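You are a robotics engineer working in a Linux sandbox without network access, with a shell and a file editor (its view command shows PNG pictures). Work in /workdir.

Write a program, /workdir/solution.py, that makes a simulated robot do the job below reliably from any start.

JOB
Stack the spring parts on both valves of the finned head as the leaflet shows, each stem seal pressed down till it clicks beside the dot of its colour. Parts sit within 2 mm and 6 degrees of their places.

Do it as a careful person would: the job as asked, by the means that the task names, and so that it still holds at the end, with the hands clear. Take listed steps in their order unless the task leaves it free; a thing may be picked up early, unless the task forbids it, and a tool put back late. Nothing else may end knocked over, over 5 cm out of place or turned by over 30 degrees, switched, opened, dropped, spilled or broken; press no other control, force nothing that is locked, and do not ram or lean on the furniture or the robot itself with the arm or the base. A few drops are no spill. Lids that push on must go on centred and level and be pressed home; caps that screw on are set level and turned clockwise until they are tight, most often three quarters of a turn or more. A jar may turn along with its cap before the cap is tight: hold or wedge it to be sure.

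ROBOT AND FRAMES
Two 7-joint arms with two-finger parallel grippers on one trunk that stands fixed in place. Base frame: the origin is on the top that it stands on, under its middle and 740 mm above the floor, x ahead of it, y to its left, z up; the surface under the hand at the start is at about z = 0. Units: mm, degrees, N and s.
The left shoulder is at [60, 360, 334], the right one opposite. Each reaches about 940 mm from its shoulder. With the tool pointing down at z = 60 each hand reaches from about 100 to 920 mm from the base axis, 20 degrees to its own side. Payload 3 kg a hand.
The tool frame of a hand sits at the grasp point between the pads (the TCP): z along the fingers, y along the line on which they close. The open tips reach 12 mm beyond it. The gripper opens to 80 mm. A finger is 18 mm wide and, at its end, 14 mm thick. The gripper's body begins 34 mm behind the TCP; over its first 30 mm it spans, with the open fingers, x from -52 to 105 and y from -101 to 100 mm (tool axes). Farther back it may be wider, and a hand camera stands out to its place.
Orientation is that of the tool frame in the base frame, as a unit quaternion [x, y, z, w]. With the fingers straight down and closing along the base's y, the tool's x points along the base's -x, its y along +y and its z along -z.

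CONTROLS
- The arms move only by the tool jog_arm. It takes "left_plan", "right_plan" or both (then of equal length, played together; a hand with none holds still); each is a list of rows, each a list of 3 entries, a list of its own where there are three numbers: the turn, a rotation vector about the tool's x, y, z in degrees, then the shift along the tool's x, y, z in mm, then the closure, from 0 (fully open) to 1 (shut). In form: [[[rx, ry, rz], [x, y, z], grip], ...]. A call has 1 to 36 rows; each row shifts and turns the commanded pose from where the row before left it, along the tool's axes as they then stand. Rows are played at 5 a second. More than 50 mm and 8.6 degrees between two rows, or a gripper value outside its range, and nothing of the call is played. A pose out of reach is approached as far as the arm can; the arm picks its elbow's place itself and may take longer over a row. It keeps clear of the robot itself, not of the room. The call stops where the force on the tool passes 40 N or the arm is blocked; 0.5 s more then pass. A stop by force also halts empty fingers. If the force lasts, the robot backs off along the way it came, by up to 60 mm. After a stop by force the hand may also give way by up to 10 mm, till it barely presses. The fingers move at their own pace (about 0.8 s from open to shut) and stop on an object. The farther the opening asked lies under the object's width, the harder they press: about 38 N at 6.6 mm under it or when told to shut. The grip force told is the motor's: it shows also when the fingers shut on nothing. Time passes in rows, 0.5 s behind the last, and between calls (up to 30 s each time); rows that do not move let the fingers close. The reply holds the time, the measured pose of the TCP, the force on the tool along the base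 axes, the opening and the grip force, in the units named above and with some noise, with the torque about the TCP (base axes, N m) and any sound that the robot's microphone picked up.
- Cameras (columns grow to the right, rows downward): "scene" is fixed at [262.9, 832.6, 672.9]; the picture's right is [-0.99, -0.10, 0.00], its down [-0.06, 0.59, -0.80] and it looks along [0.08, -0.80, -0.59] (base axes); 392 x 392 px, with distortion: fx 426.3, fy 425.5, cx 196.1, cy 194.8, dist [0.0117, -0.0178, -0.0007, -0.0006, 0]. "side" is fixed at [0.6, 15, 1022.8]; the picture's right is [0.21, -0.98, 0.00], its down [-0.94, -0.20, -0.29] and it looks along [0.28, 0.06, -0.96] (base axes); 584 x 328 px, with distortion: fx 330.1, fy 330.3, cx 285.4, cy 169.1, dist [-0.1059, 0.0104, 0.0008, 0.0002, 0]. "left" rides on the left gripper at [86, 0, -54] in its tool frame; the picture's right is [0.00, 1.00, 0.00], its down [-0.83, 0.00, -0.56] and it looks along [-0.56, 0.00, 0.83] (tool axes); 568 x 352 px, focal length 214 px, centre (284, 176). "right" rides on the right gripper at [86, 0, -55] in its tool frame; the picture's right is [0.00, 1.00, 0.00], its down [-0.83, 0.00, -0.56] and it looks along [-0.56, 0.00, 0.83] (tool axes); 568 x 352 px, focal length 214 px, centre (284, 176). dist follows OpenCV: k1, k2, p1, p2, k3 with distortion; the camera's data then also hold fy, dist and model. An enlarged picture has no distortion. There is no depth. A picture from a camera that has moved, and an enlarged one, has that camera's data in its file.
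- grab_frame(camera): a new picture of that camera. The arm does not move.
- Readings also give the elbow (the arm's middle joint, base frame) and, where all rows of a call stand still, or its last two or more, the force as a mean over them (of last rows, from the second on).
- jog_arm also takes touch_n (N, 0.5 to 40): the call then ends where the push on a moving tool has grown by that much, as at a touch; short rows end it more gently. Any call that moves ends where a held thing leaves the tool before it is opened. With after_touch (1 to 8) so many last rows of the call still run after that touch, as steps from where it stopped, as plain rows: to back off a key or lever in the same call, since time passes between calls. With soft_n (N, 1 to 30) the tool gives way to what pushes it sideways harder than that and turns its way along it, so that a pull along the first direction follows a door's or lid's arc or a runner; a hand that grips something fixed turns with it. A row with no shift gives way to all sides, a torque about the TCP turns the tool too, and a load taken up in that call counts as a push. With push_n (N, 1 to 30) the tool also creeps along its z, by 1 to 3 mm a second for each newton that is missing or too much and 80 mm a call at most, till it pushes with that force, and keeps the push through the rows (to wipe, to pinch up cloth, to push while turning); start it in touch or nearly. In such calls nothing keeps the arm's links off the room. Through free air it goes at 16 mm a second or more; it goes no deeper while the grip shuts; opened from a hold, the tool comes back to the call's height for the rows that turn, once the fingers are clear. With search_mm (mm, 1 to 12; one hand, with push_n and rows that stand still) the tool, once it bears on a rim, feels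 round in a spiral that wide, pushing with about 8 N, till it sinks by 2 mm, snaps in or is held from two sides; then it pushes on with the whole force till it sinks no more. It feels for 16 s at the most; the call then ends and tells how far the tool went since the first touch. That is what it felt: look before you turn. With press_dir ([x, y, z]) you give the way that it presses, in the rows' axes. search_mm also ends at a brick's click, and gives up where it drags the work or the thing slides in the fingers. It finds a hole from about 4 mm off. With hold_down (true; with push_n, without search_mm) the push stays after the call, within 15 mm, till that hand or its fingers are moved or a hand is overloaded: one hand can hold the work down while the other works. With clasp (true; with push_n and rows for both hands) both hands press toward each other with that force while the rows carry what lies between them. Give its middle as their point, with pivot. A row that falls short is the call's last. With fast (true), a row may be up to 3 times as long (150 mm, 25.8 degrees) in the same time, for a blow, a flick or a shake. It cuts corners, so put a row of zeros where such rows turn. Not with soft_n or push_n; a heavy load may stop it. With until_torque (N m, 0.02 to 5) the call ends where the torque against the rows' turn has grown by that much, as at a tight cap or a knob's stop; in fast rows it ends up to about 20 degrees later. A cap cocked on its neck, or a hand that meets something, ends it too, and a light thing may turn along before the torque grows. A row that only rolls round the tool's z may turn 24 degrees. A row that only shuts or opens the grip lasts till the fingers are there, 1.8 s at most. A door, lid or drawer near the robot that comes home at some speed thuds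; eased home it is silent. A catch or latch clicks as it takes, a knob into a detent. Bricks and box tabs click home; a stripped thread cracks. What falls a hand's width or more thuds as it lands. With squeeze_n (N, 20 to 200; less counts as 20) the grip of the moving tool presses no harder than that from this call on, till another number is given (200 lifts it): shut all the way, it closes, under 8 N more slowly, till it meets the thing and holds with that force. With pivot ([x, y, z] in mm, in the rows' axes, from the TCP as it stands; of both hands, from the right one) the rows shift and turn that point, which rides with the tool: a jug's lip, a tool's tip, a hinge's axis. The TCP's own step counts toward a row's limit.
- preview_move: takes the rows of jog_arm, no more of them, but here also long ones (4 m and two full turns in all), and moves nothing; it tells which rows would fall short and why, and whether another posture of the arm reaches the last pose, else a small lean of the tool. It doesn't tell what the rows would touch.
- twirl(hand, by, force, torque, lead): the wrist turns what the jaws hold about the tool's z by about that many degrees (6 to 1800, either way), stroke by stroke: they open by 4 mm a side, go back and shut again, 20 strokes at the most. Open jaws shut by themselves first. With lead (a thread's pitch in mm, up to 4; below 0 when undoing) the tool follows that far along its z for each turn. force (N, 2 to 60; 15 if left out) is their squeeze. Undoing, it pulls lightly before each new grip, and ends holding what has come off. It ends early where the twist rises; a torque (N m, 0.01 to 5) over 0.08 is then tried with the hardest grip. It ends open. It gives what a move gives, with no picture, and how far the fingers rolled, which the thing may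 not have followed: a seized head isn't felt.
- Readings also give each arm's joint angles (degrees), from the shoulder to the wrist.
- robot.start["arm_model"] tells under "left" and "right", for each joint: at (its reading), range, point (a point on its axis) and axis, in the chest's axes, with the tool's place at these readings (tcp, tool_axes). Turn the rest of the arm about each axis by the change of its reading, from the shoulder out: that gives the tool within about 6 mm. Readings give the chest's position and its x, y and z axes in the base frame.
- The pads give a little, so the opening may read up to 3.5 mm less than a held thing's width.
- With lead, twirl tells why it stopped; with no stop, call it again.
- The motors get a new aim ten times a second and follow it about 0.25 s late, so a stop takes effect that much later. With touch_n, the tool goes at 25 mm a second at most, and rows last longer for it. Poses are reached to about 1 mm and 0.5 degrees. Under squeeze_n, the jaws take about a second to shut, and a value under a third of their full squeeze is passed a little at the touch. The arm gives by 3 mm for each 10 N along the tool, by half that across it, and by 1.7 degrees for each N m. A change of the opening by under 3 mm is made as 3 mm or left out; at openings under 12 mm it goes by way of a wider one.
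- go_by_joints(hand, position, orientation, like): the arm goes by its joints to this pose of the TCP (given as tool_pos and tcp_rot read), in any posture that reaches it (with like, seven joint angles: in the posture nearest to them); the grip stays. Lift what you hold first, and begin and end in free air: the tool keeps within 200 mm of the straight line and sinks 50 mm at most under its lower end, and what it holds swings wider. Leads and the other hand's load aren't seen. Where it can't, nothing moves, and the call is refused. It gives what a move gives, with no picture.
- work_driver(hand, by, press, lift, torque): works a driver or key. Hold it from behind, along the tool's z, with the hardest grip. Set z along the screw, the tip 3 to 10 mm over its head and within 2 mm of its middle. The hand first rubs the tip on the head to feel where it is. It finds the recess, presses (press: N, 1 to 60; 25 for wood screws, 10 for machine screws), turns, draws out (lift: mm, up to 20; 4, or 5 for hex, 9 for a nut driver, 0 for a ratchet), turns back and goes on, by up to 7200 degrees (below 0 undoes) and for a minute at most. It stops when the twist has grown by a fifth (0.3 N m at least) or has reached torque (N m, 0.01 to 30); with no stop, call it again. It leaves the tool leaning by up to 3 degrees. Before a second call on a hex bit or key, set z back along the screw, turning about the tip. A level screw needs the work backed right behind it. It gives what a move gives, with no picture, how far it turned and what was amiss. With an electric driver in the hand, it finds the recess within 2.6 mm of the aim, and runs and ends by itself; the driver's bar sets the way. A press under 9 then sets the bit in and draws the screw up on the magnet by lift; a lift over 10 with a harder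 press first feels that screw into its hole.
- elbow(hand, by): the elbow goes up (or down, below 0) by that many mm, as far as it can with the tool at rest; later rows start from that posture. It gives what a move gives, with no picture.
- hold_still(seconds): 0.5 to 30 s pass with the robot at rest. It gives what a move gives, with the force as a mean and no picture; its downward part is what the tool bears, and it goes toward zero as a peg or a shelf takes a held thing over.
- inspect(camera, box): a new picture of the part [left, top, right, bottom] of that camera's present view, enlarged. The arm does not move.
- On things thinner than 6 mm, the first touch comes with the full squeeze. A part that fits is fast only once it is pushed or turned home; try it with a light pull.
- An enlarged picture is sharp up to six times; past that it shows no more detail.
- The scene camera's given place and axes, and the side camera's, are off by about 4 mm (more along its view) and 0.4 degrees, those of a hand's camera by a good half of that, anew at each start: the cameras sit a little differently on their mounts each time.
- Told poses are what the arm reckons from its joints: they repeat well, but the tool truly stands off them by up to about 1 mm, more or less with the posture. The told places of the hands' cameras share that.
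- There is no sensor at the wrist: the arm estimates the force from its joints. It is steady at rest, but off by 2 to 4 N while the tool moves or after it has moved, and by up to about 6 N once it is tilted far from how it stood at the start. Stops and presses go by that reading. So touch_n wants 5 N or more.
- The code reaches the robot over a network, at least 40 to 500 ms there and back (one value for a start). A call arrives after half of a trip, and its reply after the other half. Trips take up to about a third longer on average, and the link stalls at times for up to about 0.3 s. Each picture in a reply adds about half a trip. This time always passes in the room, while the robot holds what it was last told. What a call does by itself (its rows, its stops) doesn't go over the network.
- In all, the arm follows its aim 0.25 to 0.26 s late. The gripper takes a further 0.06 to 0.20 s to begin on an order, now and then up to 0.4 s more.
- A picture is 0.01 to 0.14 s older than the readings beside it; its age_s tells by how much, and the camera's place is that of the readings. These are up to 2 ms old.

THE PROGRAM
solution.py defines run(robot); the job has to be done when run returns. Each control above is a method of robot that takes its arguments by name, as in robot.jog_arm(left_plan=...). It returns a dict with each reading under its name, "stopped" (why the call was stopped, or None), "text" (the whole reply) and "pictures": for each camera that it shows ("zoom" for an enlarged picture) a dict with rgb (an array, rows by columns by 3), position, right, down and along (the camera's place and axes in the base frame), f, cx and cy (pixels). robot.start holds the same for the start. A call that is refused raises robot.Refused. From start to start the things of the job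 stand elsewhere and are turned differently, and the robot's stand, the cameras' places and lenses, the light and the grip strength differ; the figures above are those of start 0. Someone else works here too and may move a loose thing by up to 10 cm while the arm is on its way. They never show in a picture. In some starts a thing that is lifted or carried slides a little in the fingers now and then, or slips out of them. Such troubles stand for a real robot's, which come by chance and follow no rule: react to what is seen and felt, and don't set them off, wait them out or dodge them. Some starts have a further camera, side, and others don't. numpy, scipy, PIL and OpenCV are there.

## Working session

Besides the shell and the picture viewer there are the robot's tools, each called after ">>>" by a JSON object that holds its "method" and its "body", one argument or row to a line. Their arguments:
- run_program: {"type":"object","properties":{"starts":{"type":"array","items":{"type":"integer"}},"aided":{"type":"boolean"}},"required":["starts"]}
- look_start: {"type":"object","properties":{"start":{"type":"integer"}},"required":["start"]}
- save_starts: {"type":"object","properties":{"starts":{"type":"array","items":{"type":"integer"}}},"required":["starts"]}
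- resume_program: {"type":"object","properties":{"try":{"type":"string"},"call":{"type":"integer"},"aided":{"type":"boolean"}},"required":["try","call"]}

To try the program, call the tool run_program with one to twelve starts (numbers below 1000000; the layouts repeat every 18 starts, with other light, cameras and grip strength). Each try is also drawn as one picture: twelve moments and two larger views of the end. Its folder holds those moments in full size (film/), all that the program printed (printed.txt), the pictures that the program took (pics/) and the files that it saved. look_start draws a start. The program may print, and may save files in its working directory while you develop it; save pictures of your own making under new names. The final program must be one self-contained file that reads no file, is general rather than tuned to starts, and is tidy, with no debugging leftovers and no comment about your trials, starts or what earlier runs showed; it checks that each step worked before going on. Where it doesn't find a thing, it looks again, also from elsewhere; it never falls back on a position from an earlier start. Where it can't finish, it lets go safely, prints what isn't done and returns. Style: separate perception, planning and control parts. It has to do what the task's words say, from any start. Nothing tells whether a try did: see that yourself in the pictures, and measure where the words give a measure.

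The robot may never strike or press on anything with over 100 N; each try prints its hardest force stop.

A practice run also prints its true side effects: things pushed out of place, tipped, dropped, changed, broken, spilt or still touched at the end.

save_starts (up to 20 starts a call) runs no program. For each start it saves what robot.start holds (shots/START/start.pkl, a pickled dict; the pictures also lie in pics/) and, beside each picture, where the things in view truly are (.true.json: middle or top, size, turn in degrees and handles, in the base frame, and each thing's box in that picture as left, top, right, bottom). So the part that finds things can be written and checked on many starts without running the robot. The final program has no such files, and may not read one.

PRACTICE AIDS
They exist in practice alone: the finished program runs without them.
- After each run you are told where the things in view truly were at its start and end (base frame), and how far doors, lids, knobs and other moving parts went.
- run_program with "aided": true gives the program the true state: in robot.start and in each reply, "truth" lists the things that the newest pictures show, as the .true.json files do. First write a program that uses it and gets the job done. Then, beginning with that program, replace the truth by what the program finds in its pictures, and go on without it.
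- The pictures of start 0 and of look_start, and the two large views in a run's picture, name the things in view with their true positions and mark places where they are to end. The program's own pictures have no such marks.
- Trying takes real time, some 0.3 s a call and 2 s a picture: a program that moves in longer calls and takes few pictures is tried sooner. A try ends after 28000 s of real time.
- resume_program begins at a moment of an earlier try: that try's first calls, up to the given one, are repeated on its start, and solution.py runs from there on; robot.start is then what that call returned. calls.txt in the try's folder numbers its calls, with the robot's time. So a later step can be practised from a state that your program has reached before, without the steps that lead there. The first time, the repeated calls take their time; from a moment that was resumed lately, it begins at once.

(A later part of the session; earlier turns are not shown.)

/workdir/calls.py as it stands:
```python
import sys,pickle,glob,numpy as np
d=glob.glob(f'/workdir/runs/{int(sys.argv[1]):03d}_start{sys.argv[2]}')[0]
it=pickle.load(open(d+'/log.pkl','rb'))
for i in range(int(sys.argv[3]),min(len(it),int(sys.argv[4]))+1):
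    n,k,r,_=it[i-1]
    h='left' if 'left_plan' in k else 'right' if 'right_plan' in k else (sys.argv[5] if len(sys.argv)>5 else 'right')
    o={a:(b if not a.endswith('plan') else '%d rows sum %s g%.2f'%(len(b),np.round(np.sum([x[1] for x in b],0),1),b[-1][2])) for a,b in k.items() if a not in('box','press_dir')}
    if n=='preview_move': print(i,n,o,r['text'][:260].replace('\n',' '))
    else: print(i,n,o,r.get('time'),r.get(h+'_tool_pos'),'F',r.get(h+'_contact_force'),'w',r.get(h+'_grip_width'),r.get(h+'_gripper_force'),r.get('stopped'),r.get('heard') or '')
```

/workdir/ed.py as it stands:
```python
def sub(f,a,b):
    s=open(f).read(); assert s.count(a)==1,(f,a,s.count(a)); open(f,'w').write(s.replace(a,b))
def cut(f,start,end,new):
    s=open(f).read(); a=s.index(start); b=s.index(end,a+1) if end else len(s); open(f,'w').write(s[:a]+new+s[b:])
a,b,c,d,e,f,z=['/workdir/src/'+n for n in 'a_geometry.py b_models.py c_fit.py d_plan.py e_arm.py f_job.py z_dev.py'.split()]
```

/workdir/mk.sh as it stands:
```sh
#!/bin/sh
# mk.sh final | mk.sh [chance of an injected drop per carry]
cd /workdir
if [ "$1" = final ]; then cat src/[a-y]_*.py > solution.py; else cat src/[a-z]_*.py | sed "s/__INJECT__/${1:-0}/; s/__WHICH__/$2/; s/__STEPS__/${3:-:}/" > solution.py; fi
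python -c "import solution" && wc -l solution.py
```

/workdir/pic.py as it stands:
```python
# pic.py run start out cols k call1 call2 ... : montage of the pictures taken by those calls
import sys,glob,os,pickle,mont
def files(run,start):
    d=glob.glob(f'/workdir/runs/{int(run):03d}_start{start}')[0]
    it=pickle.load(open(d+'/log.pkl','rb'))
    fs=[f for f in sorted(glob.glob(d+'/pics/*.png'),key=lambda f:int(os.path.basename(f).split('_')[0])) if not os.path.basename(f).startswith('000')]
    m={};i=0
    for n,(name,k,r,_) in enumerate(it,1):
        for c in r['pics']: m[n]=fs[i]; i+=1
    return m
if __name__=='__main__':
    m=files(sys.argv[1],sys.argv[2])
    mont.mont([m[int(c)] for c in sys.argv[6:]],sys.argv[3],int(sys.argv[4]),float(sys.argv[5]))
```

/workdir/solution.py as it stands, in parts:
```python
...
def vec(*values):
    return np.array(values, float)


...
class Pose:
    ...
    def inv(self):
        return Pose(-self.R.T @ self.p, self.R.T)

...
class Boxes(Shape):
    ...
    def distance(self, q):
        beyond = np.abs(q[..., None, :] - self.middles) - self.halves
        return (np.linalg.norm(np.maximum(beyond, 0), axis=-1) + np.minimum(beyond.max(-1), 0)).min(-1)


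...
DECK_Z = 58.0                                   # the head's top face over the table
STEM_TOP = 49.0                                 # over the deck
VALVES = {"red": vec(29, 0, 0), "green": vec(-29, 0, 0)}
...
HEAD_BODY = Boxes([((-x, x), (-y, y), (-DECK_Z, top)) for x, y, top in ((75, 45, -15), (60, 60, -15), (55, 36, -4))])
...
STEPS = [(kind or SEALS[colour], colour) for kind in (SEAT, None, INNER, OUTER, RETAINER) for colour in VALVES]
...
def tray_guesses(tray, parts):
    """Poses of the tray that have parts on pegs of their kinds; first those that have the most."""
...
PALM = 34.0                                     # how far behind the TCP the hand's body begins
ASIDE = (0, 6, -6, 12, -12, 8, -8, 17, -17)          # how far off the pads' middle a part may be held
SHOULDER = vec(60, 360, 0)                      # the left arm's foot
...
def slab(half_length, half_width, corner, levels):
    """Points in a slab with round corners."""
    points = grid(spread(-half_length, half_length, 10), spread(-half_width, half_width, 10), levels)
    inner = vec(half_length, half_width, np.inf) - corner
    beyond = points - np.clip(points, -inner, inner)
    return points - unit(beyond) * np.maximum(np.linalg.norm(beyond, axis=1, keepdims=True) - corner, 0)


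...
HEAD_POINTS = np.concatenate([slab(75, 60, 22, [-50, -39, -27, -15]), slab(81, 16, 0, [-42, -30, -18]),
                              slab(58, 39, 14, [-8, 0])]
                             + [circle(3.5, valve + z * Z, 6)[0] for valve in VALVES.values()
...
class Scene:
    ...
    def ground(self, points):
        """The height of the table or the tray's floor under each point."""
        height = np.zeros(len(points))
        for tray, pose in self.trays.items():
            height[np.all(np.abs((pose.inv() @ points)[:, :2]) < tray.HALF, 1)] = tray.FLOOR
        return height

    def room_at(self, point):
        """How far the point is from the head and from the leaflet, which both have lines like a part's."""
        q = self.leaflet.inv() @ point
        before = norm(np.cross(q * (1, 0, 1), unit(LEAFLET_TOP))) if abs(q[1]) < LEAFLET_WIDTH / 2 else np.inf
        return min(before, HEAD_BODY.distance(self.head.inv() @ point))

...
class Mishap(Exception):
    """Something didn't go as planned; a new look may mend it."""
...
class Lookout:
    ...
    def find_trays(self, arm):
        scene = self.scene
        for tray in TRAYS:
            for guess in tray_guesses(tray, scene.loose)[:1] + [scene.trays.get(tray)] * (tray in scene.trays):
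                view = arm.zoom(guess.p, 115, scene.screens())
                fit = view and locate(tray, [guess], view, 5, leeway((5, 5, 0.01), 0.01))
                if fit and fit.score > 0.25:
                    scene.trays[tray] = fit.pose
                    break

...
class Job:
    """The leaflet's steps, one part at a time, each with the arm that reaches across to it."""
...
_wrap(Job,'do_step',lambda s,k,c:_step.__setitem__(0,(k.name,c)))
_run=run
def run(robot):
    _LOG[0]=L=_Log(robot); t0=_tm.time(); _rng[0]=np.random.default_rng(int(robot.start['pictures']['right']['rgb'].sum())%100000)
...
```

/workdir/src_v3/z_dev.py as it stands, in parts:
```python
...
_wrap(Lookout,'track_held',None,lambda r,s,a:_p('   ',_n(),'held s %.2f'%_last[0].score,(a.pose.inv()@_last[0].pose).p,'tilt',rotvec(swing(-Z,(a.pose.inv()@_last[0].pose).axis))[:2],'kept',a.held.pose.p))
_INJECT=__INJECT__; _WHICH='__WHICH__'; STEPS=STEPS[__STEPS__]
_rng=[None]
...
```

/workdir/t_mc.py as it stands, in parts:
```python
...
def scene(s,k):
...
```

```bash
cd /workdir; python calls.py 31 3 64 78 | cut -c1-150; python pic.py 31 3 v/a.png 2 1.3 67 74 191 214
```

```text
64 preview_move {'right_plan': '4 rows sum [  48.4   93.  -191.8] g0.00'} every row is in reach
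65 jog_arm {'right_plan': '5 rows sum [  49.5   93.  -191.5] g0.00'} 83.2 [289.2, 0.2, 360.2] F [0.0, 0.5, 0.3] w 80.0 0.1 None 
66 hold_still {'seconds': 0.6} 84.6 [289.1, 0.6, 360.3] F [0.5, 0.7, 0.5] w 80.0 0.1 None 
67 preview_move {'right_plan': '1 rows sum [-0.9 -0.6  0.1] g0.00'} every row is in reach
68 jog_arm {'right_plan': '1 rows sum [-0.9 -0.6  0.1] g0.00'} 86.0 [289.8, -0.3, 360.3] F [0.5, 0.4, 0.7] w 80.0 0.2 None 
69 hold_still {'seconds': 0.6} 87.4 [289.8, -0.2, 360.2] F [0.6, 0.4, 0.7] w 80.0 0.0 None 
70 grab_frame {'camera': 'right'} None None F None w None None None 
71 inspect {'camera': 'right'} None None F None w None None None 
72 inspect {'camera': 'right'} None None F None w None None None 
73 inspect {'camera': 'right'} None None F None w None None None 
74 inspect {'camera': 'right'} None None F None w None None None 
75 preview_move {'right_plan': '7 rows sum [-90.3  28.3 327.1] g0.00'} every row is in reach
76 jog_arm {'right_plan': '10 rows sum [-88.7  23.1 220.4] g0.46'} 98.7 [331.2, 58.2, 131.4] F [-0.2, 0.3, 0.9] w 42.9 0.0 None 
77 jog_arm {'right_plan': '2 rows sum [ 0.  0. 63.] g0.46', 'touch_n': 9} 101.9 [332.1, 58.5, 68.4] F [0.0, -0.5, 0.4] w 42.9 0.1 None 
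78 hold_still {'seconds': 0.6} 103.4 [332.2, 58.4, 68.5] F [0.0, -0.5, 0.4] w 42.9 0.1 None Traceback (most recent call last):
  File "/workdir/pic.py", line 13, in <module>
    mont.mont([m[int(c)] for c in sys.argv[6:]],sys.argv[3],int(sys.argv[4]),float(sys.argv[5]))
               ~^^^^^^^^
KeyError: 67
```

View /workdir/v/a.png

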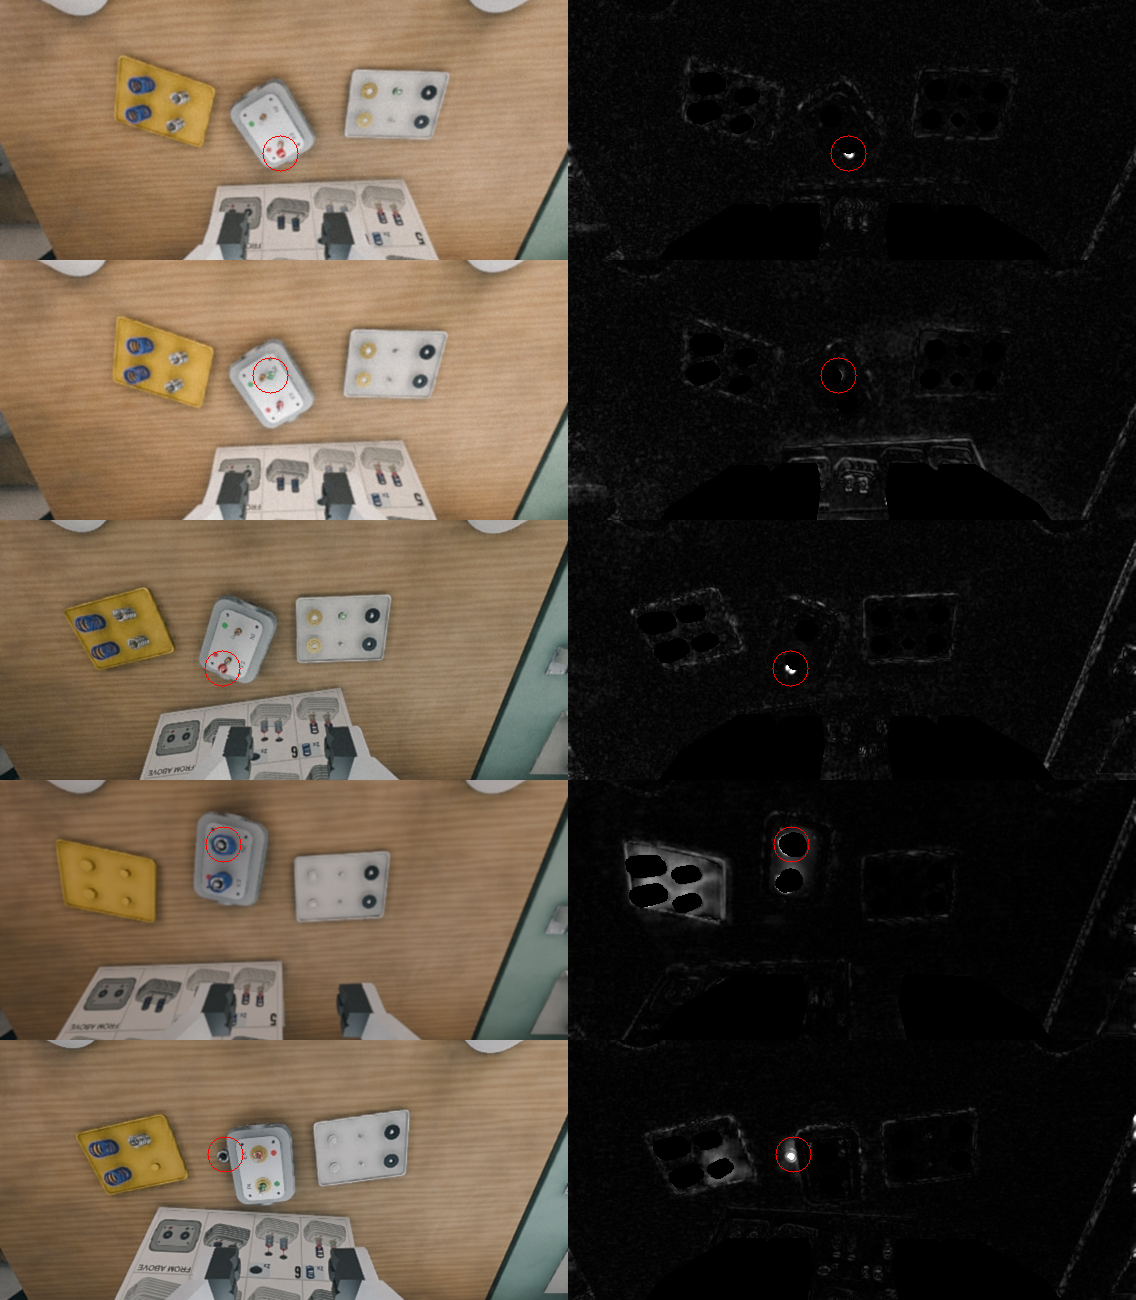

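```bash
cd /workdir; for d in runs/031_start*; do echo $d; grep -E " tray " $d/trace.txt | head -2; done; grep -h "PIN.*OK" runs/031_start*/trace.txt | awk '{print}' | grep -E "s 0.[45]" | cut -c1-120
```

```text
runs/031_start1
   #74 tray s 0.21 [300.52  98.22   0.  ] -89.8 d [ 0.09 -1.11  0.  ]
runs/031_start10
   #74 tray s 0.18 [249.71 101.65   0.  ] -89.6 d [-0.16  0.79  0.  ]
runs/031_start13
   #74 tray s 0.22 [250.    99.73   0.  ] -90.1 d [-0.31  0.62  0.  ]
runs/031_start14
   #74 tray s 0.71 [256.89 260.48   0.  ] 88.6 d [-0.1  0.1  0. ]
   #99 tray s 0.68 [256.73 260.57   0.  ] 88.5 d [-0.17  0.08  0.  ]
runs/031_start17
   #74 tray s 0.21 [250.89  -0.16   0.  ] -89.8 d [0.23 1.04 0.  ]
runs/031_start3
   #74 tray s 0.20 [305.65   3.29   0.  ] -87.2 d [-0.28  0.95  0.  ]
runs/031_start6
   #74 tray s 0.66 [250.08 160.39   0.  ] 90.1 d [0.11 0.27 0.  ]
   #99 tray s 0.68 [250.23 160.59   0.  ] 90.2 d [0.15 0.2  0.  ]
runs/031_start8
   #74 tray s 0.21 [300.81  98.16   0.  ] -90.2 d [-0.08 -1.16  0.  ]
   #292 PIN spring seat OK s 0.41 t 0.17 [ 290.06 -133.06   -6.51] lean 65.4 px 4.3
   #310 PIN spring seat OK s 0.42 t 0.10 [ 291.77 -134.9    -4.21] lean 112.3 px 4.3
   #328 PIN spring seat OK s 0.41 t 0.12 [ 290.39 -131.17   -1.62] lean 114.2 px 4.4
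   #483 PIN spring seat OK s 0.59 t 0.19 [241.12 -43.26   3.24] lean 0.2 px 4.7
```

```bash
cd /workdir; grep -h " tray s" runs/02[0-9]_start*/trace.txt runs/030_start*/trace.txt | awk '{print $4}' | sort -n | uniq -c | awk '{printf "%s:%s ",$2,$1}'; echo; grep " tray s 0.[0-3]" runs/02[0-9]_start*/trace.txt runs/030_start*/trace.txt | head -30
```

```text
0.17:1 0.18:9 0.19:30 0.20:40 0.21:52 0.22:26 0.23:9 0.24:1 0.27:2 0.28:8 0.29:5 0.30:3 0.31:7 0.32:2 0.33:3 0.35:2 0.37:2 0.38:2 0.39:2 0.44:1 0.45:2 0.46:1 0.51:1 0.52:1 0.53:1 0.55:2 0.56:4 0.57:3 0.58:7 0.59:4 0.60:19 0.61:15 0.62:18 0.63:19 0.64:26 0.65:29 0.66:25 0.67:37 0.68:41 0.69:21 0.70:36 0.71:28 0.72:27 0.73:11 0.74:22 0.75:19 0.76:23 0.77:30 0.78:13 0.79:12 0.80:11 0.81:11 0.82:1 0.83:3 0.85:1 
runs/022_start5/trace.txt:   #220 tray s 0.21 [301.23 317.18   0.  ] -90.4 d [ 0.97 -2.75  0.  ]
runs/022_start5/trace.txt:   #320 tray s 0.20 [299.89 317.01   0.  ] -89.5 d [-0.37 -2.92  0.  ]
runs/022_start5/trace.txt:   #367 tray s 0.18 [299.68 317.55   0.  ] -89.9 d [-0.58 -2.38  0.  ]
runs/023_start0/trace.txt:   #478 tray s 0.22 [250.53 370.53   0.  ] -89.5 d [-0.1 -0.3  0. ]
runs/023_start0/trace.txt:   #507 tray s 0.23 [250.49 370.53   0.  ] -89.9 d [-0.13 -0.3   0.  ]
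runs/023_start0/trace.txt:   #545 tray s 0.19 [250.58 371.6    0.  ] -90.1 d [-0.05  0.77  0.  ]
runs/023_start0/trace.txt:   #589 tray s 0.24 [250.6  369.66   0.  ] -89.8 d [-0.03 -1.17  0.  ]
runs/023_start0/trace.txt:   #596 tray s 0.21 [251.23 370.69   0.  ] -90.2 d [ 0.6  -0.14  0.  ]
runs/023_start0/trace.txt:   #623 tray s 0.21 [251.09 369.58   0.  ] -89.8 d [ 0.46 -1.25  0.  ]
runs/023_start0/trace.txt:   #641 tray s 0.21 [251.05 369.63   0.  ] -89.9 d [ 0.43 -1.2   0.  ]
runs/023_start0/trace.txt:   #659 tray s 0.21 [250.83 370.98   0.  ] -89.5 d [0.2  0.15 0.  ]
runs/023_start0/trace.txt:   #677 tray s 0.23 [251.   370.03   0.  ] -89.9 d [ 0.37 -0.8   0.  ]
runs/023_start0/trace.txt:   #695 tray s 0.22 [250.74 369.8    0.  ] -89.7 d [ 0.11 -1.03  0.  ]
runs/023_start0/trace.txt:   #713 tray s 0.21 [250.52 369.64   0.  ] -89.8 d [-0.1  -1.19  0.  ]
runs/023_start1/trace.txt:   #224 tray s 0.21 [299.69 316.75   0.  ] -90.1 d [-0.6  -2.86  0.  ]
runs/023_start1/trace.txt:   #248 tray s 0.21 [299.31 316.51   0.  ] -89.9 d [-0.98 -3.1   0.  ]
runs/023_start1/trace.txt:   #287 tray s 0.21 [300.12 317.32   0.  ] -90.3 d [-0.17 -2.29  0.  ]
runs/023_start1/trace.txt:   #323 tray s 0.38 [299.47 316.76   0.  ] -89.9 d [-0.82 -2.85  0.  ]
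runs/023_start1/trace.txt:   #353 tray s 0.22 [299.77 316.92   0.  ] -90.3 d [-0.52 -2.69  0.  ]
runs/023_start1/trace.txt:   #354 tray s 0.22 [300.   316.87   0.  ] -90.3 d [0.53 0.12 0.  ]
runs/023_start1/trace.txt:   #360 tray s 0.22 [299.75 316.85   0.  ] -89.8 d [-0.54 -2.76  0.  ]
runs/023_start1/trace.txt:   #361 tray s 0.19 [299.02 316.64   0.  ] -89.4 d [-0.45 -0.11  0.  ]
runs/023_start1/trace.txt:   #384 tray s 0.21 [299.87 316.96   0.  ] -89.6 d [-0.41 -2.65  0.  ]
runs/023_start1/trace.txt:   #385 tray s 0.21 [299.67 316.63   0.  ] -90.0 d [ 0.21 -0.13  0.  ]
runs/023_start1/trace.txt:   #423 tray s 0.21 [299.61 317.03   0.  ] -89.8 d [-0.68 -2.58  0.  ]
runs/023_start1/trace.txt:   #424 tray s 0.20 [299.9  317.08   0.  ] -90.2 d [0.43 0.32 0.  ]
runs/023_start1/trace.txt:   #446 tray s 0.38 [299.4  316.64   0.  ] -89.7 d [-0.89 -2.97  0.  ]
runs/023_start1/trace.txt:   #460 tray s 0.21 [300.41 316.68   0.  ] -90.4 d [ 0.12 -2.94  0.  ]
runs/023_start1/trace.txt:   #461 tray s 0.21 [299.99 316.57   0.  ] -90.1 d [ 0.6  -0.07  0.  ]
runs/023_start1/trace.txt:   #467 tray s 0.21 [299.45 317.17   0.  ] -89.8 d [-0.83 -2.44  0.  ]
```

```bash
cd /workdir; grep -E " tray s 0.(2[5-9]|[34].|5[0-6])" runs/02[0-9]_start*/trace.txt runs/030_start*/trace.txt | sed 's,runs/,,; s,/trace.txt:,,; s/  */ /g' | cut -c1-70 | awk '{printf "%s | ", $0; if(NR%2==0) print ""}'; echo; echo first:; for d in runs/019_start* runs/03[0]_start*; do grep " tray s" $d/trace.txt | head -2 | awk '{printf "%s ",$4}'; done
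```

```text
023_start1 #323 tray s 0.38 [299.47 316.76 0. ] -89.9 d [-0.82 -2.85 0 | 023_start1 #446 tray s 0.38 [299.4 316.64 0. ] -89.7 d [-0.89 -2.97 0. | 
023_start1 #540 tray s 0.39 [299.61 316.84 0. ] -90.3 d [-0.67 -2.78 0 | 023_start1 #642 tray s 0.37 [299.13 316.69 0. ] -89.9 d [-1.16 -2.92 0 | 
023_start1 #744 tray s 0.37 [299.8 316.83 0. ] -90.1 d [-0.49 -2.78 0. | 023_start1 #846 tray s 0.35 [299.84 316.48 0. ] -90.2 d [-0.44 -3.13 0 | 
023_start1 #892 tray s 0.33 [ 282.5 -329.28 0. ] 87.0 d [0.14 2.97 0.  | 023_start1 #931 tray s 0.52 [ 282.61 -330.89 0. ] 87.4 d [0.25 1.36 0. | 
023_start1 #952 tray s 0.39 [299.46 316.78 0. ] -89.8 d [-0.6 -1.17 0. | 023_start1 #953 tray s 0.33 [ 282.06 -327.22 0. ] 87.0 d [-0.3 5.03 0. | 
023_start1 #976 tray s 0.33 [ 282.26 -327.1 0. ] 87.0 d [-0.1 5.15 0.  | 023_start1 #983 tray s 0.35 [ 282.49 -327.16 0. ] 87.3 d [0.13 5.09 0. | 
028_start10 #162 tray s 0.56 [249.92 212.53 0. ] 90.5 d [0.18 0.46 0.  | 028_start11 #528 tray s 0.55 [291.05 212.5 0. ] 88.3 d [-0.13 0.59 0.  | 
028_start11 #729 tray s 0.56 [290.72 212.51 0.01] 88.4 d [-0.57 0.65 0 | 028_start11 #1004 tray s 0.51 [291.38 213.13 0.01] 88.3 d [0.38 1.19 0 | 
028_start11 #1185 tray s 0.55 [290.85 212.46 0.01] 88.4 d [-0.29 0.58  | 029_start11 #259 tray s 0.53 [290.54 213.47 0. ] 88.5 d [0.3 1.16 0. ] | 
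029_start11 #439 tray s 0.56 [290.43 213.13 0.01] 88.5 d [-0.27 0.8 0. | 029_start11 #1163 tray s 0.56 [291.25 213.26 0.02] 88.4 d [0.25 0.83 0 | 
030_start15 #315 tray s 0.27 [286.15 260.06 0. ] -81.1 d [ 1.45 -4.34  | 030_start15 #420 tray s 0.29 [ 332.84 -360.83 0. ] 102.4 d [-1.09 5.74 | 
030_start15 #475 tray s 0.45 [ 334.11 -365.23 -0. ] 102.3 d [ 0.18 1.3 | 030_start15 #488 tray s 0.29 [286.26 260.18 0. ] -81.4 d [ 0.15 -2.33  | 
030_start15 #489 tray s 0.30 [ 332.52 -360.64 0. ] 102.3 d [-1.41 5.94 | 030_start15 #504 tray s 0.28 [ 332.41 -360.73 0. ] 102.2 d [-1.52 5.85 | 
030_start15 #527 tray s 0.30 [ 332.72 -361.08 0. ] 102.2 d [-1.21 5.5  | 030_start15 #556 tray s 0.32 [ 334.21 -361.2 0. ] 102.6 d [0.28 5.38 0 | 
030_start15 #632 tray s 0.46 [ 335.8 -362.15 0. ] 102.6 d [ 1.59 -0.95 | 030_start15 #673 tray s 0.27 [284.2 262.47 0. ] -81.0 d [-1.91 -0.03 0 | 
030_start15 #674 tray s 0.31 [ 334.14 -364.38 0. ] 102.5 d [0.21 2.19  | 030_start15 #689 tray s 0.31 [ 333.83 -359.97 0. ] 102.6 d [-0.1 6.61  | 
030_start15 #704 tray s 0.31 [ 334.13 -361.41 0. ] 102.5 d [0.2 5.16 0 | 030_start15 #720 tray s 0.28 [ 333.05 -363.84 0. ] 102.1 d [-0.88 2.73 | 
030_start15 #744 tray s 0.28 [ 333.1 -363.47 0. ] 102.3 d [-1.18 3.23  | 030_start15 #799 tray s 0.45 [ 333.87 -364.25 -0. ] 102.2 d [-0.4 2.44 | 
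030_start15 #804 tray s 0.28 [286.2 259.94 0. ] -81.4 d [ 0.12 -2.53 0 | 030_start15 #805 tray s 0.29 [ 333.87 -365.61 0. ] 102.4 d [-0.41 1.09 | 
030_start15 #812 tray s 0.28 [ 332.63 -360.78 0. ] 102.3 d [-1.65 5.91 | 030_start15 #836 tray s 0.29 [ 332.98 -361.38 0. ] 102.4 d [-1.3 5.32  | 
030_start15 #851 tray s 0.31 [ 334.34 -362.38 0. ] 102.6 d [0.06 4.32  | 030_start15 #1051 tray s 0.31 [ 333.59 -359.86 0. ] 102.4 d [-1.2 4.98 | 
030_start15 #1135 tray s 0.44 [ 335.7 -362.26 0. ] 102.6 d [0.91 2.58  | 030_start15 #1183 tray s 0.28 [283.61 261.98 0. ] -80.8 d [-0.86 -1.26 | 
030_start15 #1184 tray s 0.31 [ 333.2 -360.05 0. ] 102.6 d [-1.59 4.8  | 030_start15 #1199 tray s 0.30 [ 333.93 -359.95 0. ] 102.6 d [-0.86 4.9 | 
030_start15 #1206 tray s 0.31 [ 334.45 -361.48 0. ] 102.4 d [-0.35 3.3 | 030_start15 #1237 tray s 0.28 [ 332.8 -360.96 0. ] 102.3 d [-1.99 3.89 | 
030_start15 #1353 tray s 0.29 [286.1 260.68 0. ] -81.5 d [ 0.07 -1.72  | 030_start15 #1548 tray s 0.28 [284.28 261.88 0. ] -81.5 d [-1.75 -0.51 | 
030_start6 #426 tray s 0.32 [250.21 267.5 0. ] -89.6 d [-1.01 -2.66 0. | 
first:
0.81 0.74 0.77 0.83 0.76 0.77 0.78 0.72 0.77 0.66 0.81 0.81 
```

```bash
cd /workdir; cat > /tmp/e.py <<'EOF'
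from ed import *
sub(f,"for guess in tray_guesses(tray, scene.loose)[:1] + [scene.trays.get(tray)] * (tray in scene.trays):","for guess in [scene.trays.get(tray)] * (tray in scene.trays) + tray_guesses(tray, scene.loose)[:2]:")
sub(f,"if fit and fit.score > 0.25:","if fit and fit.score > 0.5:")
sub(d,'''        """The height of the table or the tray's floor under each point."""
        height = np.zeros(len(points))
        for tray, pose in self.trays.items():
            height[np.all(np.abs((pose.inv() @ points)[:, :2]) < tray.HALF, 1)] = tray.FLOOR
        return height
''','''        """The height of the table, the tray's floor or the head's deck under each point."""
        height = np.zeros(len(points))
        floors = [(pose, tray.HALF, tray.FLOOR) for tray, pose in self.trays.items()]
        for pose, half, level in floors + [(self.head, DECK_HALF, DECK_Z)]:
            height[np.all(np.abs((pose.inv() @ points)[:, :2]) < half, 1)] = level
        return height
''')
sub(d,"slab(58, 39, 14, [-8, 0])]","slab(*DECK_HALF, 14, [-8, 0])]")
sub(b,'''STEM_TOP = 49.0  ''','''DECK_HALF = vec(58, 39)
STEM_TOP = 49.0  ''')
sub(d,'''        """How far the point is from the head and from the leaflet, which both have lines like a part's."""''','''        """How far the point is from the head and the leaflet, which have lines like a part's, and from the table."""''')
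sub(d,"return min(before, HEAD_BODY.distance(self.head.inv() @ point))","return min(before, HEAD_BODY.distance(self.head.inv() @ point), point[2] + 3)")
sub(d,"ASIDE = (0, 6, -6, 12, -12, 8, -8, 17, -17)          # how","ASIDE = (0, 6, -6, 12, -12, 8, -8, 17, -17)     # how")
sub(z,"STEPS=STEPS[__STEPS__]","_N=len(STEPS[__STEPS__]); STEPS=STEPS[STEPS.index(STEPS[__STEPS__][0]):]")
sub(z,"_run=run\n",'''_do_step=Job.do_step; _cnt=[0]
def _do_step2(s,k,c):
    _cnt[0]+=1
    if _cnt[0]>_N: raise Mishap('test slice done')
    _do_step(s,k,c)
Job.do_step=_do_step2
_run=run
''')
EOF
python /tmp/e.py; grep -n "DECK_HALF" src/*.py; ./mk.sh 1 seat 0:2; grep -n "_N=" solution.py
```

```text
src/b_models.py:145:DECK_HALF = vec(58, 39)
src/d_plan.py:26:                              slab(*DECK_HALF, 14, [-8, 0])]
src/d_plan.py:80:        for pose, half, level in floors + [(self.head, DECK_HALF, DECK_Z)]:
1888:_INJECT=1; _WHICH='seat'; _N=len(STEPS[0:2]); STEPS=STEPS[STEPS.index(STEPS[__STEPS__][0]):]Traceback (most recent call last):
  File "<string>", line 1, in <module>
    import solution
  File "/workdir/solution.py", line 1888, in <module>
    _INJECT=1; _WHICH='seat'; _N=len(STEPS[0:2]); STEPS=STEPS[STEPS.index(STEPS[__STEPS__][0]):]
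                                                                                ^^^^^^^^^
NameError: name '__STEPS__' is not defined
```

```bash
cd /workdir; sed -i 's,s/__STEPS__/${3:-:}/,s/__STEPS__/${3:-:}/g,' mk.sh; ./mk.sh 1 seat 0:2
```

```text
1924 solution.py
```

>>> {"method": "run_program", "body": {
  "starts": [3,8,10,13,14,4]
}}

```text
start 3: the program ran to its end; ended at 340 s after 229 calls; force stops 0; side effects: none; picture: runs/032_start3/film.png
truly, at the start (base frame, mm): finned head middle [321.0, -95.0, 54.0], turned -22.0 degrees; spring seat middle [276.0, 55.0, 16.0], turned -87.0 degrees; inner spring middle [270.0, -305.0, 23.0], turned -76.0 degrees; outer spring middle [287.0, -373.0, 25.0], turned -76.0 degrees; spring retainer middle [271.0, 165.0, 16.0], turned -87.0 degrees; spring seat middle [332.0, 57.0, 16.0], turned -87.0 degrees; inner spring middle [325.0, -292.0, 23.0], turned -76.0 degrees; outer spring middle [342.0, -360.0, 25.0], turned -76.0 degrees; spring retainer middle [327.0, 167.0, 16.0], turned -87.0 degrees; green stem seal middle [273.0, 110.0, 11.0], turned -87.0 degrees; red stem seal middle [329.0, 112.0, 11.0], turned -87.0 degrees; spring leaflet middle [561.0, -68.0, 133.0], turned -80.0 degrees; spring tray middle [306.0, -332.0, 8.0], turned -76.0 degrees; seal tray middle [301.0, 111.0, 9.0], turned -87.0 degrees
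truly, at the end (base frame, mm): finned head middle [321.0, -95.0, 54.0], turned -22.0 degrees; spring seat middle [294.0, -84.0, 61.0], turned -16.0 degrees; inner spring middle [270.0, -305.0, 23.0], turned -76.0 degrees; outer spring middle [287.0, -373.0, 25.0], turned -76.0 degrees; spring retainer middle [271.0, 165.0, 16.0], turned -87.0 degrees; spring seat middle [348.0, -106.0, 61.0], turned -165.0 degrees; inner spring middle [325.0, -292.0, 23.0], turned -76.0 degrees; outer spring middle [342.0, -360.0, 25.0], turned -76.0 degrees; spring retainer middle [327.0, 167.0, 16.0], turned -87.0 degrees; green stem seal middle [273.0, 110.0, 11.0], turned -87.0 degrees; red stem seal middle [329.0, 112.0, 11.0], turned -87.0 degrees; seal tray middle [301.0, 111.0, 9.0], turned -87.0 degrees; spring leaflet middle [561.0, -68.0, 133.0], turned -80.0 degrees
Looking again: the spring seat slipped out of the fingers
Looking again: the spring seat slipped out of the fingers
Giving up: test slice done. Not done: red stem seal by the red dot, green stem seal by the green dot, inner spring by the red dot, inner spring by the green dot, outer spring by the red dot, outer spring by the green dot, spring retainer by the red dot, spring retainer by the green dot

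start 8: the program ran to its end; ended at 569 s after 391 calls; force stops 0; side effects: none; picture: runs/032_start8/film.png
truly, at the start (base frame, mm): finned head middle [259.0, 8.0, 54.0], turned 72.0 degrees; spring seat middle [272.0, 155.0, 16.0], turned -90.0 degrees; inner spring middle [253.0, -178.0, 23.0], turned -93.0 degrees; outer spring middle [249.0, -248.0, 25.0], turned -93.0 degrees; spring retainer middle [272.0, 265.0, 16.0], turned -90.0 degrees; spring seat middle [328.0, 155.0, 16.0], turned -90.0 degrees; inner spring middle [309.0, -181.0, 23.0], turned -93.0 degrees; outer spring middle [305.0, -251.0, 25.0], turned -93.0 degrees; spring retainer middle [328.0, 265.0, 16.0], turned -90.0 degrees; green stem seal middle [272.0, 210.0, 11.0], turned -90.0 degrees; red stem seal middle [328.0, 210.0, 11.0], turned -90.0 degrees; spring leaflet middle [564.0, -18.0, 133.0], turned -94.0 degrees; seal tray middle [300.0, 210.0, 9.0], turned -90.0 degrees; spring tray middle [279.0, -215.0, 8.0], turned -93.0 degrees
truly, at the end (base frame, mm): finned head middle [259.0, 8.0, 54.0], turned 72.0 degrees; spring seat middle [267.0, 36.0, 61.0], turned 15.0 degrees; inner spring middle [253.0, -178.0, 23.0], turned -93.0 degrees; outer spring middle [249.0, -248.0, 25.0], turned -93.0 degrees; spring retainer middle [272.0, 261.0, 16.0], turned -90.0 degrees; spring seat middle [250.0, -20.0, 61.0], turned 110.0 degrees; inner spring middle [309.0, -181.0, 23.0], turned -93.0 degrees; outer spring middle [305.0, -251.0, 25.0], turned -93.0 degrees; spring retainer middle [328.0, 261.0, 16.0], turned -90.0 degrees; green stem seal middle [272.0, 206.0, 11.0], turned -90.0 degrees; red stem seal middle [328.0, 206.0, 11.0],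 turned -90.0 degrees; spring leaflet middle [564.0, -18.0, 133.0], turned -94.0 degrees; seal tray middle [300.0, 206.0, 9.0], turned -90.0 degrees; spring tray middle [279.0, -215.0, 8.0], turned -93.0 degrees
Looking again: the spring seat slipped out of the fingers
Looking again: the spring seat slipped out of the fingers
Looking again: the spring seat slipped out of the fingers
Looking again: the right hand met something
Looking again: the spring seat slipped out of the fingers
Looking again: the spring seat slipped out of the fingers
Giving up: test slice done. Not done: red stem seal by the red dot, green stem seal by the green dot, inner spring by the red dot, inner spring by the green dot, outer spring by the red dot, outer spring by the green dot, spring retainer by the red dot, spring retainer by the green dot

start 10: the program ran to its end; ended at 361 s after 251 calls; force stops 0; side effects: none; picture: runs/032_start10/film.png
truly, at the start (base frame, mm): finned head middle [306.0, -11.0, 54.0], turned 73.0 degrees; spring seat middle [222.0, 155.0, 16.0], turned -90.0 degrees; inner spring middle [221.0, -211.0, 23.0], turned -80.0 degrees; outer spring middle [233.0, -280.0, 25.0], turned -80.0 degrees; spring retainer middle [222.0, 265.0, 16.0], turned -90.0 degrees; spring seat middle [278.0, 155.0, 16.0], turned -90.0 degrees; inner spring middle [276.0, -201.0, 23.0], turned -80.0 degrees; outer spring middle [288.0, -270.0, 25.0], turned -80.0 degrees; spring retainer middle [278.0, 265.0, 16.0], turned -90.0 degrees; green stem seal middle [222.0, 210.0, 11.0], turned -90.0 degrees; red stem seal middle [278.0, 210.0, 11.0], turned -90.0 degrees; spring leaflet middle [528.0, -74.0, 133.0], turned -81.0 degrees; spring tray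 middle [255.0, -240.0, 8.0], turned -80.0 degrees; seal tray middle [250.0, 210.0, 9.0], turned -90.0 degrees
truly, at the end (base frame, mm): finned head middle [306.0, -11.0, 54.0], turned 73.0 degrees; spring seat middle [298.0, -39.0, 61.0], turned -150.0 degrees; inner spring middle [221.0, -211.0, 23.0], turned -80.0 degrees; outer spring middle [233.0, -280.0, 25.0], turned -80.0 degrees; spring retainer middle [222.0, 265.0, 16.0], turned -90.0 degrees; spring seat middle [314.0, 16.0, 61.0], turned 26.0 degrees; inner spring middle [276.0, -201.0, 23.0], turned -80.0 degrees; outer spring middle [288.0, -270.0, 25.0], turned -80.0 degrees; spring retainer middle [278.0, 265.0, 16.0], turned -90.0 degrees; green stem seal middle [222.0, 210.0, 11.0], turned -90.0 degrees; red stem seal middle [278.0, 210.0, 11.0], turned -90.0 degrees; spring leaflet middle [528.0, -74.0, 133.0], turned -81.0 degrees; seal tray middle [250.0, 210.0, 9.0], turned -90.0 degrees; spring tray middle [255.0, -240.0, 8.0], turned -80.0 degrees
Looking again: the spring seat slipped out of the fingers
Looking again: the fingers missed the spring seat
Looking again: the spring seat slipped out of the fingers
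Giving up: test slice done. Not done: red stem seal by the red dot, green stem seal by the green dot, inner spring by the red dot, inner spring by the green dot, outer spring by the red dot, outer spring by the green dot, spring retainer by the red dot, spring retainer by the green dot

start 13: the program ran to its end; ended at 932 s after 648 calls; force stops 0; side effects: none; picture: runs/032_start13/film.png
truly, at the start (base frame, mm): finned head middle [185.0, -19.0, 54.0], turned -90.0 degrees; spring seat middle [222.0, 155.0, 16.0], turned -90.0 degrees; inner spring middle [199.0, -207.0, 23.0], turned -92.0 degrees; outer spring middle [196.0, -277.0, 25.0], turned -92.0 degrees; spring retainer middle [222.0, 265.0, 16.0], turned -90.0 degrees; spring seat middle [278.0, 155.0, 16.0], turned -90.0 degrees; inner spring middle [255.0, -210.0, 23.0], turned -92.0 degrees; outer spring middle [252.0, -280.0, 25.0], turned -92.0 degrees; spring retainer middle [278.0, 265.0, 16.0], turned -90.0 degrees; spring leaflet middle [477.0, -84.0, 133.0], turned -84.0 degrees; seal tray middle [250.0, 210.0, 9.0], turned -90.0 degrees
truly, at the end (base frame, mm): finned head middle [185.0, -19.0, 54.0], turned -90.0 degrees; spring seat middle [191.0, -15.0, 61.0], turned -53.0 degrees; inner spring middle [199.0, -207.0, 23.0], turned -92.0 degrees; outer spring middle [196.0, -277.0, 25.0], turned -92.0 degrees; spring retainer middle [222.0, 264.0, 16.0], turned -90.0 degrees; spring seat middle [184.0, -48.0, 61.0], turned 0.0 degrees; inner spring middle [255.0, -210.0, 23.0], turned -92.0 degrees; outer spring middle [252.0, -280.0, 25.0], turned -92.0 degrees; spring retainer middle [278.0, 264.0, 16.0], turned -90.0 degrees; green stem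 seal middle [222.0, 209.0, 11.0], turned -90.0 degrees; red stem seal middle [278.0, 209.0, 11.0], turned -90.0 degrees; spring leaflet middle [477.0, -84.0, 133.0], turned -84.0 degrees; seal tray middle [250.0, 209.0, 9.0], turned -90.0 degrees; spring tray middle [226.0, -244.0, 8.0], turned -92.0 degrees
Looking again: the spring seat slipped out of the fingers
Looking again: the spring seat slipped out of the fingers
Looking again: no hand can get at the spring seat
Looking again: no hand can get at the spring seat
Looking again: no hand can get at the spring seat
Looking again: no hand can get at the spring seat
Looking again: no hand can get at the spring seat
Looking again: no hand can get at the spring seat
Looking again: no hand can get at the spring seat
Looking again: no hand can get at the spring seat
Looking again: no hand can get at the spring seat
Looking again: no hand can get at the spring seat
Looking again: no hand can get at the spring seat
Looking again: no hand can get at the spring seat
Giving up: the spring seat can't be brought home. Not done: spring seat by the green dot, red stem seal by the red dot, green stem seal by the green dot, inner spring by the red dot, inner spring by the green dot, outer spring by the red dot, outer spring by the green dot, spring retainer by the red dot, spring retainer by the green dot

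start 14: the program ran to its end; ended at 436 s after 306 calls; force stops 0; side effects: none; picture: runs/032_start14/film.png
truly, at the start (base frame, mm): finned head middle [185.0, 61.0, 54.0], turned 74.0 degrees; spring seat middle [227.0, 206.0, 16.0], turned -91.0 degrees; inner spring middle [232.0, -202.0, 23.0], turned -59.0 degrees; outer spring middle [267.0, -262.0, 25.0], turned -59.0 degrees; spring retainer middle [230.0, 316.0, 16.0], turned -91.0 degrees; spring seat middle [283.0, 205.0, 16.0], turned -91.0 degrees; inner spring middle [280.0, -174.0, 23.0], turned -59.0 degrees; outer spring middle [315.0, -234.0, 25.0], turned -59.0 degrees; spring retainer middle [286.0, 315.0, 16.0], turned -91.0 degrees; green stem seal middle [229.0, 261.0, 11.0], turned -91.0 degrees; red stem seal middle [285.0, 260.0, 11.0], turned -91.0 degrees; spring leaflet middle [515.0, 98.0, 133.0], turned -87.0 degrees; seal tray middle [257.0, 261.0, 9.0], turned -91.0 degrees; spring tray middle [273.0, -218.0, 8.0], turned -59.0 degrees
truly, at the end (base frame, mm): finned head middle [185.0, 61.0, 54.0], turned 74.0 degrees; spring seat middle [193.0, 89.0, 61.0], turned -109.0 degrees; inner spring middle [232.0, -202.0, 23.0], turned -59.0 degrees; outer spring middle [267.0, -262.0, 25.0], turned -59.0 degrees; spring retainer middle [229.0, 308.0, 16.0], turned -92.0 degrees; spring seat middle [177.0, 33.0, 61.0], turned -13.0 degrees; inner spring middle [280.0, -174.0, 23.0], turned -59.0 degrees; outer spring middle [315.0, -234.0, 25.0], turned -59.0 degrees; spring retainer middle [284.0, 306.0, 16.0], turned -92.0 degrees; green stem seal middle [227.0, 254.0, 11.0], turned -92.0 degrees; red stem seal middle [283.0, 252.0, 11.0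], turned -92.0 degrees; spring leaflet middle [515.0, 98.0, 133.0], turned -87.0 degrees; spring tray middle [273.0, -218.0, 8.0], turned -59.0 degrees; seal tray middle [255.0, 253.0, 9.0], turned -92.0 degrees
Looking again: the spring seat slipped out of the fingers
Looking again: the spring seat slipped out of the fingers
Looking again: the fingers missed the spring seat
Looking again: the spring seat slipped out of the fingers
Giving up: test slice done. Not done: red stem seal by the red dot, green stem seal by the green dot, inner spring by the red dot, inner spring by the green dot, outer spring by the red dot, outer spring by the green dot, spring retainer by the red dot, spring retainer by the green dot

start 4: the program ran to its end; ended at 896 s after 638 calls; force stops 0; side effects: none; picture: runs/032_start4/film.png
truly, at the start (base frame, mm): finned head middle [261.0, -9.0, 54.0], turned -10.0 degrees; spring seat middle [272.0, 155.0, 16.0], turned -90.0 degrees; inner spring middle [284.0, -232.0, 23.0], turned -79.0 degrees; outer spring middle [297.0, -301.0, 25.0], turned -79.0 degrees; spring retainer middle [272.0, 265.0, 16.0], turned -90.0 degrees; spring seat middle [328.0, 155.0, 16.0], turned -90.0 degrees; inner spring middle [339.0, -221.0, 23.0], turned -79.0 degrees; outer spring middle [352.0, -290.0, 25.0], turned -79.0 degrees; spring retainer middle [328.0, 265.0, 16.0], turned -90.0 degrees; green stem seal middle [272.0, 210.0, 11.0], turned -90.0 degrees; red stem seal middle [328.0, 210.0, 11.0], turned -90.0 degrees; spring leaflet middle [574.0, 79.0, 133.0], turned -87.0 degrees; seal tray middle [300.0, 210.0, 9.0], turned -90.0 degrees
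truly, at the end (base frame, mm): finned head middle [261.0, -12.0, 54.0], turned -12.0 degrees; spring seat middle [232.0, -7.0, 61.0], turned 38.0 degrees; inner spring middle [284.0, -232.0, 23.0], turned -79.0 degrees; outer spring middle [297.0, -301.0, 25.0], turned -79.0 degrees; spring retainer middle [272.0, 265.0, 16.0], turned -90.0 degrees; spring seat middle [289.0, -18.0, 61.0], turned 162.0 degrees; inner spring middle [339.0, -221.0, 23.0], turned -79.0 degrees; outer spring middle [352.0, -290.0, 25.0], turned -79.0 degrees; spring retainer middle [328.0, 265.0, 16.0], turned -90.0 degrees; green stem seal middle [272.0, 210.0, 11.0], turned -90.0 degrees; red stem seal middle [328.0, 210.0, 11.0], turned -90.0 degrees; spring leaflet middle [574.0, 79.0, 133.0], turned -87.0 degrees; seal tray middle [300.0, 210.0, 9.0], turned -90.0 degrees; spring tray middle [318.0, -261.0, 8.0], turned -79.0 degrees
truly, parts that move: blue mailer left front ear turns from 90 (shut) to 0 (open) degrees: -0 at the start, -0 to -0 on the way, -0 at the end; blue mailer left outer wall turns from 90 (shut) to 0 (open) degrees: -0 at the start, -0 to -0 on the way, -0 at the end; blue mailer front wall turns from 90 (shut) to 0 (open) degrees: 0 at the start, 0 to 0 on the way, 0 at the end
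Looking again: the spring seat slipped out of the fingers
Looking again: the spring seat slipped out of the fingers
Looking again: no hand can get at the spring seat
Looking again: no hand can get at the spring seat
Looking again: the fingers missed the spring seat
Looking again: the fingers missed the spring seat
Looking again: the right hand met something
Looking again: the spring seat slipped out of the fingers
Looking again: no hand can get at the spring seat
Looking again: the spring seat isn't where it was
Looking again: the fingers missed the spring seat
Giving up: test slice done. Not done: red stem seal by the red dot, green stem seal by the green dot, inner spring by the red dot, inner spring by the green dot, outer spring by the red dot, outer spring by the green dot, spring retainer by the red dot, spring retainer by the green dot
```

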